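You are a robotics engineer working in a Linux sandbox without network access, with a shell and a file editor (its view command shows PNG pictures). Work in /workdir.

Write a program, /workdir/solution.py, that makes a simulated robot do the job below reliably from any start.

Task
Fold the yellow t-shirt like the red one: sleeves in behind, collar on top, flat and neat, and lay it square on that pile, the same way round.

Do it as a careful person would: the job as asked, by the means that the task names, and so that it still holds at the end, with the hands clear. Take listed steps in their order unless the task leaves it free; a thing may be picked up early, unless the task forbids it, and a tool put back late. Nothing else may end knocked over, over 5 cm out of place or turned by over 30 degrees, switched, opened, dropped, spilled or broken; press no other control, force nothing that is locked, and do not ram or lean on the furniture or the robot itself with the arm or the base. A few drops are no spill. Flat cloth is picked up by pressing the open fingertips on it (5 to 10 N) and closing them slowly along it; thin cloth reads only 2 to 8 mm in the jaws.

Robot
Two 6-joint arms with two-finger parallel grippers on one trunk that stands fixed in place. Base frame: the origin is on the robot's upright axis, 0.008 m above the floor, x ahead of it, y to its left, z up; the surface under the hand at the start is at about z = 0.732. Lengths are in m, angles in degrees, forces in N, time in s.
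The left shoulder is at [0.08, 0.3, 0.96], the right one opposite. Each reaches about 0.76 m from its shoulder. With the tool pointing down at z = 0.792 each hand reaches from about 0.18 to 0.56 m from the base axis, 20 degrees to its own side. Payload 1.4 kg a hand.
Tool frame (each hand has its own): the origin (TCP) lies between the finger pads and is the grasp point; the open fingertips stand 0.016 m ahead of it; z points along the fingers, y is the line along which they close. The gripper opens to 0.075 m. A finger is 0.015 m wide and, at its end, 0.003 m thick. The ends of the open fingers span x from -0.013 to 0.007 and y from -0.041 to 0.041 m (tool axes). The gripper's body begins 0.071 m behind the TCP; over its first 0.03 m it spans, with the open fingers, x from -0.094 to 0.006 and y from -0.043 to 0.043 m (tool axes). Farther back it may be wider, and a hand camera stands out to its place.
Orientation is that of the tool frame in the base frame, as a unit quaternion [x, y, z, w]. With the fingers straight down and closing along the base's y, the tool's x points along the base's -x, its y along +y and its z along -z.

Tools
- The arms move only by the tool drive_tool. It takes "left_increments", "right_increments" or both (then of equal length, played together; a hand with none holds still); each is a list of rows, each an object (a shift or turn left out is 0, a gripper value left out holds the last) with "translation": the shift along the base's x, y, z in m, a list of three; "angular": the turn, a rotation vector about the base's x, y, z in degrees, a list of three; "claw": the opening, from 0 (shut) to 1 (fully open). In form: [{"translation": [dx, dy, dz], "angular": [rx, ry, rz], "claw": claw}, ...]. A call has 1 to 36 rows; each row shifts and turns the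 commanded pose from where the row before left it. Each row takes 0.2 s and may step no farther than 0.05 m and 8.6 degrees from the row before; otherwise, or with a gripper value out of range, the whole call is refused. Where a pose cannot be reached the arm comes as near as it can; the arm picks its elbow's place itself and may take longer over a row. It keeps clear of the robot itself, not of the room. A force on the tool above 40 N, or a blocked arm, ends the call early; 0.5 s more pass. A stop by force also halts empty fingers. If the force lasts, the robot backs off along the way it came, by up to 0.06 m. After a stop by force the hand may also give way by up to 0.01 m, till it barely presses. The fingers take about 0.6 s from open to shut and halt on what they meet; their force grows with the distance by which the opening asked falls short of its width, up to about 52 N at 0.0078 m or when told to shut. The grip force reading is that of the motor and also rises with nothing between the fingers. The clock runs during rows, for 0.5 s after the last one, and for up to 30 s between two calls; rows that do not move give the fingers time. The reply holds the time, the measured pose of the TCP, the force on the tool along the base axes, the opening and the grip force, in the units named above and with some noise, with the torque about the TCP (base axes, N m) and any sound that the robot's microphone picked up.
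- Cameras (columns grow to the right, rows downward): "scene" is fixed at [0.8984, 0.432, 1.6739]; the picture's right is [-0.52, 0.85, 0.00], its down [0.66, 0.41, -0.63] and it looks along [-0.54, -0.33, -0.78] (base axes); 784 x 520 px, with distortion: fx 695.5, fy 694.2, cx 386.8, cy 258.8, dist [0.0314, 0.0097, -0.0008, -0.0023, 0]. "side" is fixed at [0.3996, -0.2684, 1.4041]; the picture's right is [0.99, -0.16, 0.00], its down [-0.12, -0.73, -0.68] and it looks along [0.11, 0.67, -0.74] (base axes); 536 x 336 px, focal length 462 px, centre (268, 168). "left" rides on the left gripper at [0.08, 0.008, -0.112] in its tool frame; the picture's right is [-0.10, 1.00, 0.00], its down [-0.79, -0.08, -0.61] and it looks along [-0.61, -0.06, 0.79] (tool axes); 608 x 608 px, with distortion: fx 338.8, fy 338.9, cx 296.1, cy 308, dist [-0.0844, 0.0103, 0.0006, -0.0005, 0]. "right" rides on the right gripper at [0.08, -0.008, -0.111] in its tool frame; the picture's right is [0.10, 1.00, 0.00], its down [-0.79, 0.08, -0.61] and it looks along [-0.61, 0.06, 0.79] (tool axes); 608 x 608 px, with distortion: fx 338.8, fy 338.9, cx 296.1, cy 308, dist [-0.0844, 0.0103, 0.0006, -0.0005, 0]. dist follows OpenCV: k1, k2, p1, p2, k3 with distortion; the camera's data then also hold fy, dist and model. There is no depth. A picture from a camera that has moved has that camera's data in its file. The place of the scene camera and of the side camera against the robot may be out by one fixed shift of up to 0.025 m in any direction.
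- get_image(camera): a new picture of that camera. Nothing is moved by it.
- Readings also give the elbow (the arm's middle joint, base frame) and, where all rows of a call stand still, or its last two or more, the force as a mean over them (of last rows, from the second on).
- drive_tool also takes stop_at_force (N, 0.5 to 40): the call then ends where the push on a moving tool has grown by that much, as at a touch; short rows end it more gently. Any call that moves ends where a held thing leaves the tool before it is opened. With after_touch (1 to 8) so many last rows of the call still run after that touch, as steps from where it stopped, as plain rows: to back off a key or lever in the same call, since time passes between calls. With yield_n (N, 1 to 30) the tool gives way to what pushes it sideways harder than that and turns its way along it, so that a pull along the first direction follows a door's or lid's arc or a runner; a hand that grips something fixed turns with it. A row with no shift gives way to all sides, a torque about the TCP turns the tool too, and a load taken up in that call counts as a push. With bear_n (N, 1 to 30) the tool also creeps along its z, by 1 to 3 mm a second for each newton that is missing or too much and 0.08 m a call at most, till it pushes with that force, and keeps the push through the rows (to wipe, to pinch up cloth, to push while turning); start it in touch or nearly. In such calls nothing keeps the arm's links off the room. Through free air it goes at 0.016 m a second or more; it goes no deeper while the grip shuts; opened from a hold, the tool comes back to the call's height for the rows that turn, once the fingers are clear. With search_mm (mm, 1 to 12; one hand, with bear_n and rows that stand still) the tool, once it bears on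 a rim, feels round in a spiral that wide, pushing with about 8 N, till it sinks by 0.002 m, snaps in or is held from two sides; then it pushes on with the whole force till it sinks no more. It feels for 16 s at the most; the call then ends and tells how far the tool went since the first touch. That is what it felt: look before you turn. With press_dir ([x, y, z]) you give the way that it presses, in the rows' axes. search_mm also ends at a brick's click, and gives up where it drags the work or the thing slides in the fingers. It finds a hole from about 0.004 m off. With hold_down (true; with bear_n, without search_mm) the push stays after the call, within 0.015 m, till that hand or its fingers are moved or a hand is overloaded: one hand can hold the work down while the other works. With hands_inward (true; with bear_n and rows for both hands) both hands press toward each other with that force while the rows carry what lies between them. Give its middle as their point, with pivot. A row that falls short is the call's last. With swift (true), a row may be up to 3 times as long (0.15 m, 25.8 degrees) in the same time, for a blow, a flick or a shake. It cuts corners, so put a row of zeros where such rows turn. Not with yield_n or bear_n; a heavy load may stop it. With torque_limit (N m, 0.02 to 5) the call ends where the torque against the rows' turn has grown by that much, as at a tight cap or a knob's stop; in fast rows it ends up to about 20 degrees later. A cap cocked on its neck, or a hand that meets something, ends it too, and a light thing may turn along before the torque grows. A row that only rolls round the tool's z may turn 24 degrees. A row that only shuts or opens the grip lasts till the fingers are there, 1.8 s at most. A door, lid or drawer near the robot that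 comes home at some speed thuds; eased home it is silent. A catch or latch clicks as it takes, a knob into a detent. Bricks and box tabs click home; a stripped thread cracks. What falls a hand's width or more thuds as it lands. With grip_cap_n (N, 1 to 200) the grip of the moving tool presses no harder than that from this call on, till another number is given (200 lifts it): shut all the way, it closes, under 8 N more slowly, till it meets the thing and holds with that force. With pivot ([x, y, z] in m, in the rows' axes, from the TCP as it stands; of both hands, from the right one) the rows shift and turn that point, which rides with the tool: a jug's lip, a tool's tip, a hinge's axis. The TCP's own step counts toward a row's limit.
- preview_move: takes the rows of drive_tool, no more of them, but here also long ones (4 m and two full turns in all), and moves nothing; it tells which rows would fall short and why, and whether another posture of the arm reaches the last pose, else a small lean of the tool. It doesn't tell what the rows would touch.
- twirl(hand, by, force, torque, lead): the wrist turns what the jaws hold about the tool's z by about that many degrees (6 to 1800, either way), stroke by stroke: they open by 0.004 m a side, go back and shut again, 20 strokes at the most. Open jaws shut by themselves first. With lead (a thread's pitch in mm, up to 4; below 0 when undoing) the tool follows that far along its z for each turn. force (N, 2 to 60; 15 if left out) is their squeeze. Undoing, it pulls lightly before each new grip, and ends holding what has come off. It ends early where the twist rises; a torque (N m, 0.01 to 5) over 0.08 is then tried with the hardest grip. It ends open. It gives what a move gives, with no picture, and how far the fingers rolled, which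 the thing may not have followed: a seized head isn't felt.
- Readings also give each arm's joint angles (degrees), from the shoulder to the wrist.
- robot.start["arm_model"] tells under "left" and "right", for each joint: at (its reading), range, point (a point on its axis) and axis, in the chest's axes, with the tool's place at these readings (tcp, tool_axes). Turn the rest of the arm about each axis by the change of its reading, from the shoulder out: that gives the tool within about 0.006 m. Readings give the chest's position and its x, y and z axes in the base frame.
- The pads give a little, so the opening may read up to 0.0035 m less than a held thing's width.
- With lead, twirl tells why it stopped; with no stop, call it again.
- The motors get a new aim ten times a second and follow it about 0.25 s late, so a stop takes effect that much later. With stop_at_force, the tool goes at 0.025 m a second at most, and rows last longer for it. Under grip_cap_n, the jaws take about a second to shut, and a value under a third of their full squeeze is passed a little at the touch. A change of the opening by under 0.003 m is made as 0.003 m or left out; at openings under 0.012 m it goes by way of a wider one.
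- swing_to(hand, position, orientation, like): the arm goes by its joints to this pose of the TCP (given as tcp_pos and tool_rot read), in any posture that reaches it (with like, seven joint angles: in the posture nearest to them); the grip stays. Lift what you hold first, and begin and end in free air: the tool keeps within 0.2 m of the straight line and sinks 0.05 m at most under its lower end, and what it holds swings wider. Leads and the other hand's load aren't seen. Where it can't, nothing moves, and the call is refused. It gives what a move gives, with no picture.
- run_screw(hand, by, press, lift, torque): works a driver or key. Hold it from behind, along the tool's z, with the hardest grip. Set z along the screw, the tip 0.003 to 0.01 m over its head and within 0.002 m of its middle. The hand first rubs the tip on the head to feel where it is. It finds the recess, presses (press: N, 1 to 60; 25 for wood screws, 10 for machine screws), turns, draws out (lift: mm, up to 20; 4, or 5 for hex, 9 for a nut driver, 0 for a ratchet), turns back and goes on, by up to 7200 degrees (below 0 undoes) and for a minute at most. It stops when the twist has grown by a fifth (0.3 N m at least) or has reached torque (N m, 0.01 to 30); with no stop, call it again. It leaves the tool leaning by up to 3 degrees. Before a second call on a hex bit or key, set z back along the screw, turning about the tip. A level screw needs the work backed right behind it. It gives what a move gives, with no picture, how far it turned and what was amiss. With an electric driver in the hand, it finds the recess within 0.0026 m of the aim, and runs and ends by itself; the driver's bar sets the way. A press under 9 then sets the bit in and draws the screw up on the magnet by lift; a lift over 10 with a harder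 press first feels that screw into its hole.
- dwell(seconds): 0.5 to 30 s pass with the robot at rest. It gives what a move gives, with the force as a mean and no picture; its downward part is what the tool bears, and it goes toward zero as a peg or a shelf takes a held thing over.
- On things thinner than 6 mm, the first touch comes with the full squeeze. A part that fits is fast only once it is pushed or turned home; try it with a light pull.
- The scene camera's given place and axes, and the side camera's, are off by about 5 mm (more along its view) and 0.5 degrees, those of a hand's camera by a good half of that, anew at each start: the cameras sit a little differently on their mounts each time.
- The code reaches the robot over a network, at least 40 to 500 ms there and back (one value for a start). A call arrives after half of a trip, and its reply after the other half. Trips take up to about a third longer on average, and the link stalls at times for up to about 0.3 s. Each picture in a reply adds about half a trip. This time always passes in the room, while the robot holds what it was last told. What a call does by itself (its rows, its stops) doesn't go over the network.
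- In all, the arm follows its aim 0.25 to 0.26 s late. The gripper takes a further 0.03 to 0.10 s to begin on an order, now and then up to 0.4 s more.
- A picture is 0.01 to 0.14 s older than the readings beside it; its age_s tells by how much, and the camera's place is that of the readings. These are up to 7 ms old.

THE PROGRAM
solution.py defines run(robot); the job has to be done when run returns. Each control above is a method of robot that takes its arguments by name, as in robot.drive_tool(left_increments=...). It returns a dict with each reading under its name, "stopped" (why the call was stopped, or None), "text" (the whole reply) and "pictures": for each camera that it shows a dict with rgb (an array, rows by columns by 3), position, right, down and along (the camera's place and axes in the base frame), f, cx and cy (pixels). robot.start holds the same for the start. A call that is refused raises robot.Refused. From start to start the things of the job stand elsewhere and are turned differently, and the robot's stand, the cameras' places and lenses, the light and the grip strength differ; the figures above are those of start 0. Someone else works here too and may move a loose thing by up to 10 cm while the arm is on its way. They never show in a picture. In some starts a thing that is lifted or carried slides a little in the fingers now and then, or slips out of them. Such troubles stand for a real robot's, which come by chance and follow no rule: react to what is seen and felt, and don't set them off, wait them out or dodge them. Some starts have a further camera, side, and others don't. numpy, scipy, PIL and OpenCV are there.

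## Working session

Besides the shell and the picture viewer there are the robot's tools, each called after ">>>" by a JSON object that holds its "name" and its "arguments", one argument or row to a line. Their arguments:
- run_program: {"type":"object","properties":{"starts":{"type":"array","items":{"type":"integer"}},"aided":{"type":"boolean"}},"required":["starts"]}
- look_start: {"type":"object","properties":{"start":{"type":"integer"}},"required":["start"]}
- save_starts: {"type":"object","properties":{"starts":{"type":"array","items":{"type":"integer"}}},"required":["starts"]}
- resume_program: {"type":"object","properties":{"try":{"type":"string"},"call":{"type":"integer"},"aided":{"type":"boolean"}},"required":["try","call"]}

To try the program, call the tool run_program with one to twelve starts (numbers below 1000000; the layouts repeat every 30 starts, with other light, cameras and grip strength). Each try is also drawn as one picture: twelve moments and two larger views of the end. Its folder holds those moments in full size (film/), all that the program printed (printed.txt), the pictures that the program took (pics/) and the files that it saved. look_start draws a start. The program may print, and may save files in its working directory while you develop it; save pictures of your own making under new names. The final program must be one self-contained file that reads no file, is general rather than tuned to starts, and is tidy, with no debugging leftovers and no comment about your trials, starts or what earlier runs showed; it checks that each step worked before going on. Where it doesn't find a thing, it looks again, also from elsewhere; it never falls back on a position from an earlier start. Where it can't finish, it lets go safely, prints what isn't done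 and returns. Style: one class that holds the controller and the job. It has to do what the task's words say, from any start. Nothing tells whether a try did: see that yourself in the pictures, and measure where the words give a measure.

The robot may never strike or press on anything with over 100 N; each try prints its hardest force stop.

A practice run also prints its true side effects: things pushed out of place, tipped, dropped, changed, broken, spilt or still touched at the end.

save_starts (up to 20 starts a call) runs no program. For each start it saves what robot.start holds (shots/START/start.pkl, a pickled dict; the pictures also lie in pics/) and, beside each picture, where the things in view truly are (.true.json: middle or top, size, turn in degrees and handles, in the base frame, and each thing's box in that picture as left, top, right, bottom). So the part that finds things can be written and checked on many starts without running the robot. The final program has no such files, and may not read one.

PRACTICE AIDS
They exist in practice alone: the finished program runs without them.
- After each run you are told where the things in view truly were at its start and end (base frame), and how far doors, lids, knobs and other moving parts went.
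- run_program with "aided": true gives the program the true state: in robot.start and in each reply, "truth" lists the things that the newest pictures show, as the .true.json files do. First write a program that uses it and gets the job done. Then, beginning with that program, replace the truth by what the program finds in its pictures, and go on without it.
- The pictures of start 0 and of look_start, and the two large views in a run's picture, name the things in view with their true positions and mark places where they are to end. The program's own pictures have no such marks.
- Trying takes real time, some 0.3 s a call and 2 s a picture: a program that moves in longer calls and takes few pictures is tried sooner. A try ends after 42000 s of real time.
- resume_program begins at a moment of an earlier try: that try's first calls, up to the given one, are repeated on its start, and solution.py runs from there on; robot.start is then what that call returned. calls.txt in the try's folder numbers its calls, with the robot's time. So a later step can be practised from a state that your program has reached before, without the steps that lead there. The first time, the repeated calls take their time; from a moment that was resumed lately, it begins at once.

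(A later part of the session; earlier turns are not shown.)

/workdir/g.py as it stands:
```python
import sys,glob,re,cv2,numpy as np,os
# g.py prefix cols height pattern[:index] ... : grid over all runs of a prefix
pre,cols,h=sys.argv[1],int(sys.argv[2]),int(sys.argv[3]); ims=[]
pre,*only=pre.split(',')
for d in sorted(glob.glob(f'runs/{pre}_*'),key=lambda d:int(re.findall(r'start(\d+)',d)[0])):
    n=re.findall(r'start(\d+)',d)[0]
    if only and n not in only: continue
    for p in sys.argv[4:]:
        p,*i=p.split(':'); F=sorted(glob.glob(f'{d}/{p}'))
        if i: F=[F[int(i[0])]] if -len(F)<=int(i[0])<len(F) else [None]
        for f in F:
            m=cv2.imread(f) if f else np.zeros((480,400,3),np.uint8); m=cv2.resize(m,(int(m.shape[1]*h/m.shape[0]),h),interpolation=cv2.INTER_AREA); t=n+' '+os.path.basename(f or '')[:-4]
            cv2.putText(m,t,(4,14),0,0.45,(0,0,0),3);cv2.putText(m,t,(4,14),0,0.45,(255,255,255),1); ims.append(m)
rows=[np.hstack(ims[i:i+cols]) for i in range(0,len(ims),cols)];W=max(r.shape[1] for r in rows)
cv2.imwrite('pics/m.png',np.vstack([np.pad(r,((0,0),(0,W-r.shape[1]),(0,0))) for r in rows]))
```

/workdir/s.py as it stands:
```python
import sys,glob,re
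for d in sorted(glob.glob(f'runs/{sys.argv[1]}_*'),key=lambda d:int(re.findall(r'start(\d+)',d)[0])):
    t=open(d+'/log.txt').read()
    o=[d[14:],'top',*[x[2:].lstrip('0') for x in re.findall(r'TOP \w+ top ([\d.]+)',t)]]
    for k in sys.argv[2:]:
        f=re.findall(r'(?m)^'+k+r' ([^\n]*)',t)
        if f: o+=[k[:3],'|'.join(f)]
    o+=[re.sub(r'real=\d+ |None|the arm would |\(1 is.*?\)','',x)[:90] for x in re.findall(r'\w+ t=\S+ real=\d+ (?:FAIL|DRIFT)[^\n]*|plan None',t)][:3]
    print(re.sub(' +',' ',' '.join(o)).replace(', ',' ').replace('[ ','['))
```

>>> {"name": "run_program", "arguments": {
  "starts": [92,94,96,97,99,102,103,104,105,107,108,109],
  "aided": true
}}

```text
start 92: the program ran to its end; ended at 285 s after 164 calls; force stops 9, the hardest at 47 N; side effects: none; picture: runs/017_start92/film.png
truly, at the start (base frame, m): yellow t-shirt middle [0.448, 0.079, 0.733], its own corners (two of the hem, then the upper outer ends) [[0.253, -0.084, 0.732], [0.234, 0.217, 0.733], [0.535, 0.315, 0.733], [0.563, -0.144, 0.733]], the middle of its top edge [0.628, 0.09, 0.732], 100% lying open; folded red t-shirt middle [0.545, -0.316, 0.761], turned -116.0 degrees; folded white t-shirt middle [0.546, -0.311, 0.74], turned -119.0 degrees
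truly, at the end (base frame, m): yellow t-shirt middle [0.428, 0.078, 0.743], its own corners (two of the hem, then the upper outer ends) [[0.527, 0.073, 0.735], [0.514, 0.128, 0.737], [0.453, 0.047, 0.744], [0.442, 0.114, 0.736]], the middle of its top edge [0.526, 0.083, 0.732], 28% lying open; folded red t-shirt middle [0.545, -0.316, 0.761], turned -116.0 degrees; folded white t-shirt middle [0.546, -0.311, 0.74], turned -119.0 degrees
the folded shirt can't be picked up whole

start 94: the program ran to its end; ended at 214 s after 139 calls; force stops 0; side effects: none; picture: runs/017_start94/film.png
truly, at the start (base frame, m): yellow t-shirt middle [0.422, 0.039, 0.742], its own corners (two of the hem, then the upper outer ends) [[0.243, -0.141, 0.742], [0.197, 0.157, 0.742], [0.487, 0.282, 0.743], [0.558, -0.173, 0.743]], the middle of its top edge [0.6, 0.067, 0.741], 100% lying open; folded red t-shirt middle [0.391, -0.372, 0.77], turned -114.0 degrees; folded white t-shirt middle [0.392, -0.368, 0.75], turned -117.0 degrees
truly, at the end (base frame, m): yellow t-shirt middle [0.394, -0.372, 0.8], its own corners (two of the hem, then the upper outer ends) [[0.468, -0.385, 0.793], [0.476, -0.402, 0.786], [0.424, -0.4, 0.793], [0.388, -0.407, 0.809]], the middle of its top edge [0.481, -0.405, 0.785], 24% lying open; folded red t-shirt middle [0.391, -0.372, 0.77], turned -114.0 degrees; folded white t-shirt middle [0.392, -0.368, 0.75], turned -117.0 degrees

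start 96: the program ran to its end; ended at 235 s after 137 calls; force stops 0; side effects: none; picture: runs/017_start96/film.png
truly, at the start (base frame, m): yellow t-shirt middle [0.469, -0.093, 0.751], its own corners (two of the hem, then the upper outer ends) [[0.236, -0.195, 0.75], [0.303, 0.099, 0.751], [0.619, 0.109, 0.751], [0.517, -0.34, 0.751]], the middle of its top edge [0.645, -0.133, 0.75], 100% lying open; folded red t-shirt middle [0.344, -0.508, 0.779], turned -122.0 degrees; folded white t-shirt middle [0.346, -0.507, 0.758], turned -124.0 degrees
truly, at the end (base frame, m): yellow t-shirt middle [0.345, -0.493, 0.803], its own corners (two of the hem, then the upper outer ends) [[0.448, -0.514, 0.797], [0.386, -0.623, 0.785], [0.373, -0.445, 0.798], [0.33, -0.541, 0.802]], the middle of its top edge [0.42, -0.552, 0.803], 27% lying open; folded red t-shirt middle [0.344, -0.508, 0.779], turned -122.0 degrees; folded white t-shirt middle [0.346, -0.507, 0.758], turned -124.0 degrees

start 97: the program ran to its end; ended at 209 s after 130 calls; force stops 0; side effects: none; picture: runs/017_start97/film.png
truly, at the start (base frame, m): yellow t-shirt middle [0.487, 0.091, 0.739], its own corners (two of the hem, then the upper outer ends) [[0.252, -0.005, 0.739], [0.325, 0.287, 0.74], [0.642, 0.29, 0.74], [0.529, -0.157, 0.74]], the middle of its top edge [0.662, 0.048, 0.739], 100% lying open; folded red t-shirt middle [0.506, -0.295, 0.768], turned -48.0 degrees; folded white t-shirt middle [0.505, -0.292, 0.747], turned -51.0 degrees
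truly, at the end (base frame, m): yellow t-shirt middle [0.506, -0.308, 0.799], its own corners (two of the hem, then the upper outer ends) [[0.539, -0.231, 0.787], [0.591, -0.241, 0.783], [0.48, -0.268, 0.794], [0.548, -0.327, 0.8]], the middle of its top edge [0.567, -0.258, 0.792], 23% lying open; folded red t-shirt middle [0.506, -0.295, 0.768], turned -48.0 degrees; folded white t-shirt middle [0.505, -0.292, 0.747], turned -51.0 degrees

start 99: the program ran to its end; ended at 216 s after 139 calls; force stops 0; side effects: none; picture: runs/017_start99/film.png
truly, at the start (base frame, m): yellow t-shirt middle [0.411, 0.087, 0.748], its own corners (two of the hem, then the upper outer ends) [[0.181, -0.022, 0.747], [0.239, 0.274, 0.748], [0.554, 0.293, 0.748], [0.466, -0.159, 0.748]], the middle of its top edge [0.588, 0.052, 0.747], 100% lying open; folded red t-shirt middle [0.404, -0.373, 0.776], turned -91.0 degrees; folded white t-shirt middle [0.41, -0.368, 0.755], turned -94.0 degrees
truly, at the end (base frame, m): yellow t-shirt middle [0.394, -0.37, 0.804], its own corners (two of the hem, then the upper outer ends) [[0.493, -0.353, 0.792], [0.445, -0.462, 0.791], [0.411, -0.313, 0.798], [0.409, -0.423, 0.812]], the middle of its top edge [0.487, -0.377, 0.792], 25% lying open; folded red t-shirt middle [0.404, -0.373, 0.776], turned -91.0 degrees; folded white t-shirt middle [0.41, -0.368, 0.755], turned -94.0 degrees

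start 102: the program ran to its end; ended at 214 s after 139 calls; force stops 0; side effects: none; picture: runs/017_start102/film.png
truly, at the start (base frame, m): yellow t-shirt middle [0.398, 0.018, 0.732], its own corners (two of the hem, then the upper outer ends) [[0.203, -0.145, 0.732], [0.184, 0.156, 0.732], [0.485, 0.254, 0.733], [0.513, -0.205, 0.733]], the middle of its top edge [0.578, 0.029, 0.732], 100% lying open; folded red t-shirt middle [0.271, -0.335, 0.76], turned -95.0 degrees; folded white t-shirt middle [0.276, -0.33, 0.74], turned -97.0 degrees
truly, at the end (base frame, m): yellow t-shirt middle [0.263, -0.328, 0.786], its own corners (two of the hem, then the upper outer ends) [[0.356, -0.317, 0.78], [0.334, -0.349, 0.772], [0.284, -0.286, 0.781], [0.276, -0.378, 0.795]], the middle of its top edge [0.361, -0.338, 0.775], 27% lying open; folded red t-shirt middle [0.271, -0.335, 0.76], turned -95.0 degrees; folded white t-shirt middle [0.276, -0.33, 0.74], turned -97.0 degrees

start 103: the program ran to its end; ended at 277 s after 166 calls; force stops 3, the hardest at 40 N; side effects: none; picture: runs/017_start103/film.png
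truly, at the start (base frame, m): yellow t-shirt middle [0.408, 0.089, 0.746], its own corners (two of the hem, then the upper outer ends) [[0.206, -0.065, 0.746], [0.2, 0.236, 0.747], [0.505, 0.321, 0.747], [0.513, -0.139, 0.747]], the middle of its top edge [0.588, 0.093, 0.746], 100% lying open; folded red t-shirt middle [0.492, -0.323, 0.775], turned -116.0 degrees; folded white t-shirt middle [0.494, -0.32, 0.754], turned -119.0 degrees
truly, at the end (base frame, m): yellow t-shirt middle [0.481, -0.322, 0.801], its own corners (two of the hem, then the upper outer ends) [[0.561, -0.348, 0.795], [0.507, -0.432, 0.786], [0.514, -0.282, 0.795], [0.482, -0.371, 0.81]], the middle of its top edge [0.568, -0.36, 0.788], 26% lying open; folded red t-shirt middle [0.492, -0.323, 0.775], turned -116.0 degrees; folded white t-shirt middle [0.494, -0.32, 0.754], turned -119.0 degrees

start 104: the program ran to its end; ended at 213 s after 130 calls; force stops 0; side effects: none; picture: runs/017_start104/film.png
truly, at the start (base frame, m): yellow t-shirt middle [0.476, 0.041, 0.747], its own corners (two of the hem, then the upper outer ends) [[0.286, -0.129, 0.747], [0.257, 0.171, 0.748], [0.554, 0.28, 0.748], [0.599, -0.178, 0.748]], the middle of its top edge [0.655, 0.058, 0.747], 100% lying open; folded red t-shirt middle [0.457, -0.337, 0.776], turned -71.0 degrees; folded white t-shirt middle [0.46, -0.327, 0.755], turned -73.0 degrees
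truly, at the end (base frame, m): yellow t-shirt middle [0.456, -0.33, 0.802], its own corners (two of the hem, then the upper outer ends) [[0.531, -0.27, 0.796], [0.563, -0.331, 0.79], [0.455, -0.28, 0.796], [0.486, -0.365, 0.813]], the middle of its top edge [0.537, -0.284, 0.795], 25% lying open; folded red t-shirt middle [0.457, -0.337, 0.776], turned -71.0 degrees; folded white t-shirt middle [0.46, -0.327, 0.755], turned -73.0 degrees

start 105: the program ran to its end; ended at 221 s after 130 calls; force stops 0; side effects: none; picture: runs/017_start105/film.png
truly, at the start (base frame, m): yellow t-shirt middle [0.512, 0.019, 0.741], its own corners (two of the hem, then the upper outer ends) [[0.324, -0.152, 0.741], [0.293, 0.147, 0.742], [0.589, 0.258, 0.742], [0.637, -0.2, 0.742]], the middle of its top edge [0.692, 0.037, 0.741], 100% lying open; folded red t-shirt middle [0.354, -0.411, 0.77], turned -115.0 degrees; folded white t-shirt middle [0.358, -0.409, 0.749], turned -118.0 degrees
truly, at the end (base frame, m): yellow t-shirt middle [0.355, -0.409, 0.795], its own corners (two of the hem, then the upper outer ends) [[0.452, -0.417, 0.789], [0.427, -0.446, 0.781], [0.369, -0.476, 0.795], [0.36, -0.449, 0.802]], the middle of its top edge [0.444, -0.446, 0.798], 26% lying open; folded red t-shirt middle [0.354, -0.411, 0.77], turned -115.0 degrees; folded white t-shirt middle [0.358, -0.409, 0.749], turned -118.0 degrees

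start 107: the program ran to its end; ended at 217 s after 130 calls; force stops 0; side effects: none; picture: runs/017_start107/film.png
truly, at the start (base frame, m): yellow t-shirt middle [0.461, 0.063, 0.74], its own corners (two of the hem, then the upper outer ends) [[0.235, -0.052, 0.74], [0.284, 0.246, 0.74], [0.599, 0.274, 0.741], [0.523, -0.18, 0.741]], the middle of its top edge [0.639, 0.034, 0.739], 100% lying open; folded red t-shirt middle [0.42, -0.314, 0.768], turned -75.0 degrees; folded white t-shirt middle [0.423, -0.304, 0.748], turned -78.0 degrees
truly, at the end (base frame, m): yellow t-shirt middle [0.408, -0.316, 0.795], its own corners (two of the hem, then the upper outer ends) [[0.487, -0.284, 0.793], [0.495, -0.322, 0.78], [0.415, -0.278, 0.79], [0.444, -0.357, 0.809]], the middle of its top edge [0.5, -0.299, 0.784], 26% lying open; folded red t-shirt middle [0.42, -0.314, 0.768], turned -75.0 degrees; folded white t-shirt middle [0.423, -0.304, 0.748], turned -78.0 degrees

start 108: the program ran to its end; ended at 101 s after 58 calls; force stops 0; side effects: none; picture: runs/017_start108/film.png
truly, at the start (base frame, m): yellow t-shirt middle [0.387, 0.123, 0.737], its own corners (two of the hem, then the upper outer ends) [[0.197, -0.046, 0.736], [0.169, 0.254, 0.737], [0.466, 0.362, 0.737], [0.509, -0.097, 0.737]], the middle of its top edge [0.566, 0.14, 0.736], 100% lying open; folded red t-shirt middle [0.268, -0.369, 0.765], turned -87.0 degrees; folded white t-shirt middle [0.274, -0.364, 0.744], turned -90.0 degrees
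truly, at the end (base frame, m): yellow t-shirt middle [0.387, 0.123, 0.737], its own corners (two of the hem, then the upper outer ends) [[0.197, -0.046, 0.736], [0.169, 0.254, 0.737], [0.466, 0.362, 0.737], [0.509, -0.097, 0.737]], the middle of its top edge [0.566, 0.14, 0.736], 100% lying open; folded red t-shirt middle [0.268, -0.369, 0.765], turned -87.0 degrees; folded white t-shirt middle [0.274, -0.364, 0.744], turned -90.0 degrees
the pile can't be made out

start 109: the program ran to its end; ended at 240 s after 141 calls; force stops 0; side effects: none; picture: runs/017_start109/film.png
truly, at the start (base frame, m): yellow t-shirt middle [0.468, -0.022, 0.742], its own corners (two of the hem, then the upper outer ends) [[0.253, -0.158, 0.741], [0.274, 0.142, 0.742], [0.585, 0.2, 0.742], [0.553, -0.259, 0.742]], the middle of its top edge [0.648, -0.035, 0.741], 100% lying open; folded red t-shirt middle [0.41, -0.453, 0.77], turned -74.0 degrees; folded white t-shirt middle [0.414, -0.443, 0.749], turned -77.0 degrees
truly, at the end (base frame, m): yellow t-shirt middle [0.406, -0.454, 0.797], its own corners (two of the hem, then the upper outer ends) [[0.489, -0.413, 0.794], [0.512, -0.482, 0.782], [0.406, -0.418, 0.798], [0.421, -0.487, 0.81]], the middle of its top edge [0.497, -0.439, 0.797], 26% lying open; folded red t-shirt middle [0.41, -0.453, 0.77], turned -74.0 degrees; folded white t-shirt middle [0.414, -0.443, 0.749], turned -77.0 degrees
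```

```bash
cd /workdir && python3 s.py 017 SHIRT PILE PINCH WRONG DRAW MID PACKET CARRY HELD END && python3 g.py 017 9 260 'T*sleeve*:-1' 'T*packet*:0' 'T*end*:0'
```

```text
92 top 25 28 43 43 43 43 SHI 0.992 0.399 PIN 2.8|1.2|3.6|1.2|3.6 3.6 WRO 0|22|0|0|0|0|0|0|0|0|0 DRA 0.034 0.257 MID -0.004 0.001 PAC [197 185] -2.5|[197 185] -1.9|[196 213] 0.0|[197 185] 1.8 CAR 55 28 20|55 28 20|55 28 20|55 28 20 HEL 0.0744|0.0744|0.0744|0.0744 scoop t=219.8 FAIL stopped in row 9 (right hand): the force on the tool passed its limit a scoop t=221.6 FAIL stopped in row 3 (right hand): the force on the tool passed its limit a travel t=222.9 FAIL stopped in row 3 (right hand): the force on the tool passed its limit 
94 top 32 35 37 91 SHI 0.993 0.399 PIN 2.8|1.2|2.5|1.9|2.8 3.4 WRO 0|0|0|0|0|0|0|0|0 DRA 0.066 0.267 MID 0.001 -0.011 PAC [192 195] -1.6 CAR 40 28 20 HEL 0.0074 END [10 -2] 10 [177 174] [-90 107 -83 92]
96 top 24 24 36 87 SHI 0.994 0.4 PIN 2.4|2.0|2.0|2.4|3.7 2.4 WRO 0|0|0|0|0|0|0|0 MID -0.005 0.004 PAC [192 174] -0.9 CAR 0 28 52 HEL 0.0074 END [8 7] -1 [188 191] [-87 101 -90 102] fold_in_half t=171.0 DRIFT fold_in_half t=175.6 DRIFT let_go t=177.6 DRIFT
97 top 29 23 39 91 SHI 0.992 0.398 PIN 2.2|1.9|2.6|3.1|2.6 2.6 WRO 0|0|0|0|0|0|0|10 MID 0.004 0.003 PAC [203 180] -0.9 CAR 0 28 20 HEL 0.007 END [0 -14] 13 [194 168] [-110 106 -90 77]
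99 top 27 32 41 84 SHI 0.993 0.4 PIN 3.0|1.9|3.4|1.8|1.9 2.9 WRO 0|0|0|0|0|0|0|6|0 DRA 0.077 0.26 MID -0.008 -0.006 PAC [192 162] -1.1 CAR 10 28 20 HEL 0.0069 END [1 -5] 1 [182 172] [-91 91 -90 82]
102 top 20 31 42 79 SHI 0.993 0.398 PIN 2.5|2.0|4.5|1.7|2.5 2.2 WRO 0|0|0|0|0|0|0|3|0 DRA 0.087 0.252 MID -0.001 -0.001 PAC [198 170] -3.7 CAR 10 28 24 HEL 0.0076 END [1 2] -3 [195 176] [-100 101 -85 94]
103 top 23 33 35 35 35 35 81 SHI 0.996 0.399 PIN 2.4|1.2|3.2|1.7|2.5 2.4 WRO 0|0|0|0|0|0|0|0|0|0|0|4 DRA 0.076 0.24 MID -0.007 -0.0 PAC [192 170] -1.9|[193 170] 0.5|[193 170] 5.4|[192 171] 9.3 CAR 50 28 20|50 28 20|50 28 20|50 28 20 HEL 0.075|0.075|0.075|0.0068 END [6 -7] 1 [190 174] [-90 101 -93 80] scoop t=202.5 FAIL stopped in row 9 (right hand): the force on the tool passed its limit a scoop t=205.3 DRIFT travel t=207.8 DRIFT
104 top 25 25 44 86 SHI 0.992 0.397 PIN 2.2|1.8|2.2|1.0|2.7 2.3 WRO 0|0|0|0|0|0|0|0 MID 0.001 -0.006 PAC [190 174] -2.3 CAR 5 28 20 HEL 0.0077 END [11 3] 9 [187 180] [-94 109 -79 94]
105 top 24 29 41 83 SHI 0.995 0.396 PIN 2.7|2.2|2.2|1.0|2.5 2.5 WRO 0|0|0|0|0|0|1|0 MID 0.001 -0.006 PAC [198 180] -3.9 CAR 0 28 52 HEL 0.007 END [10 -6] 6 [189 186] [-93 109 -92 88]
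107 top 23 32 40 82 SHI 0.994 0.397 PIN 3.0|1.7|2.3|1.3|3.3 3.6 WRO 0|0|0|0|0|0|6|0 MID -0.001 0.001 PAC [199 175] -2.9 CAR 5 28 20 HEL 0.0076 END [-7 -1] -4 [191 175] [-104 91 -94 86]
108 top PIL again [0.1749 0.1809]|again [0.1746 0.183 ]|again [0.1741 0.1852]|again [0.1741 0.1838]
109 top 30 43 33 80 SHI 0.993 0.396 PIN 3.0|0.9|2.4|0.0|2.1|2.4 2.7 WRO 0|0|0|0|0|0|0|0|0 MID -0.002 -0.008 PAC [198 178] -1.2 CAR 0 28 20 HEL 0.0084 END [5 -6] 0 [184 180] [-87 98 -95 84]
```

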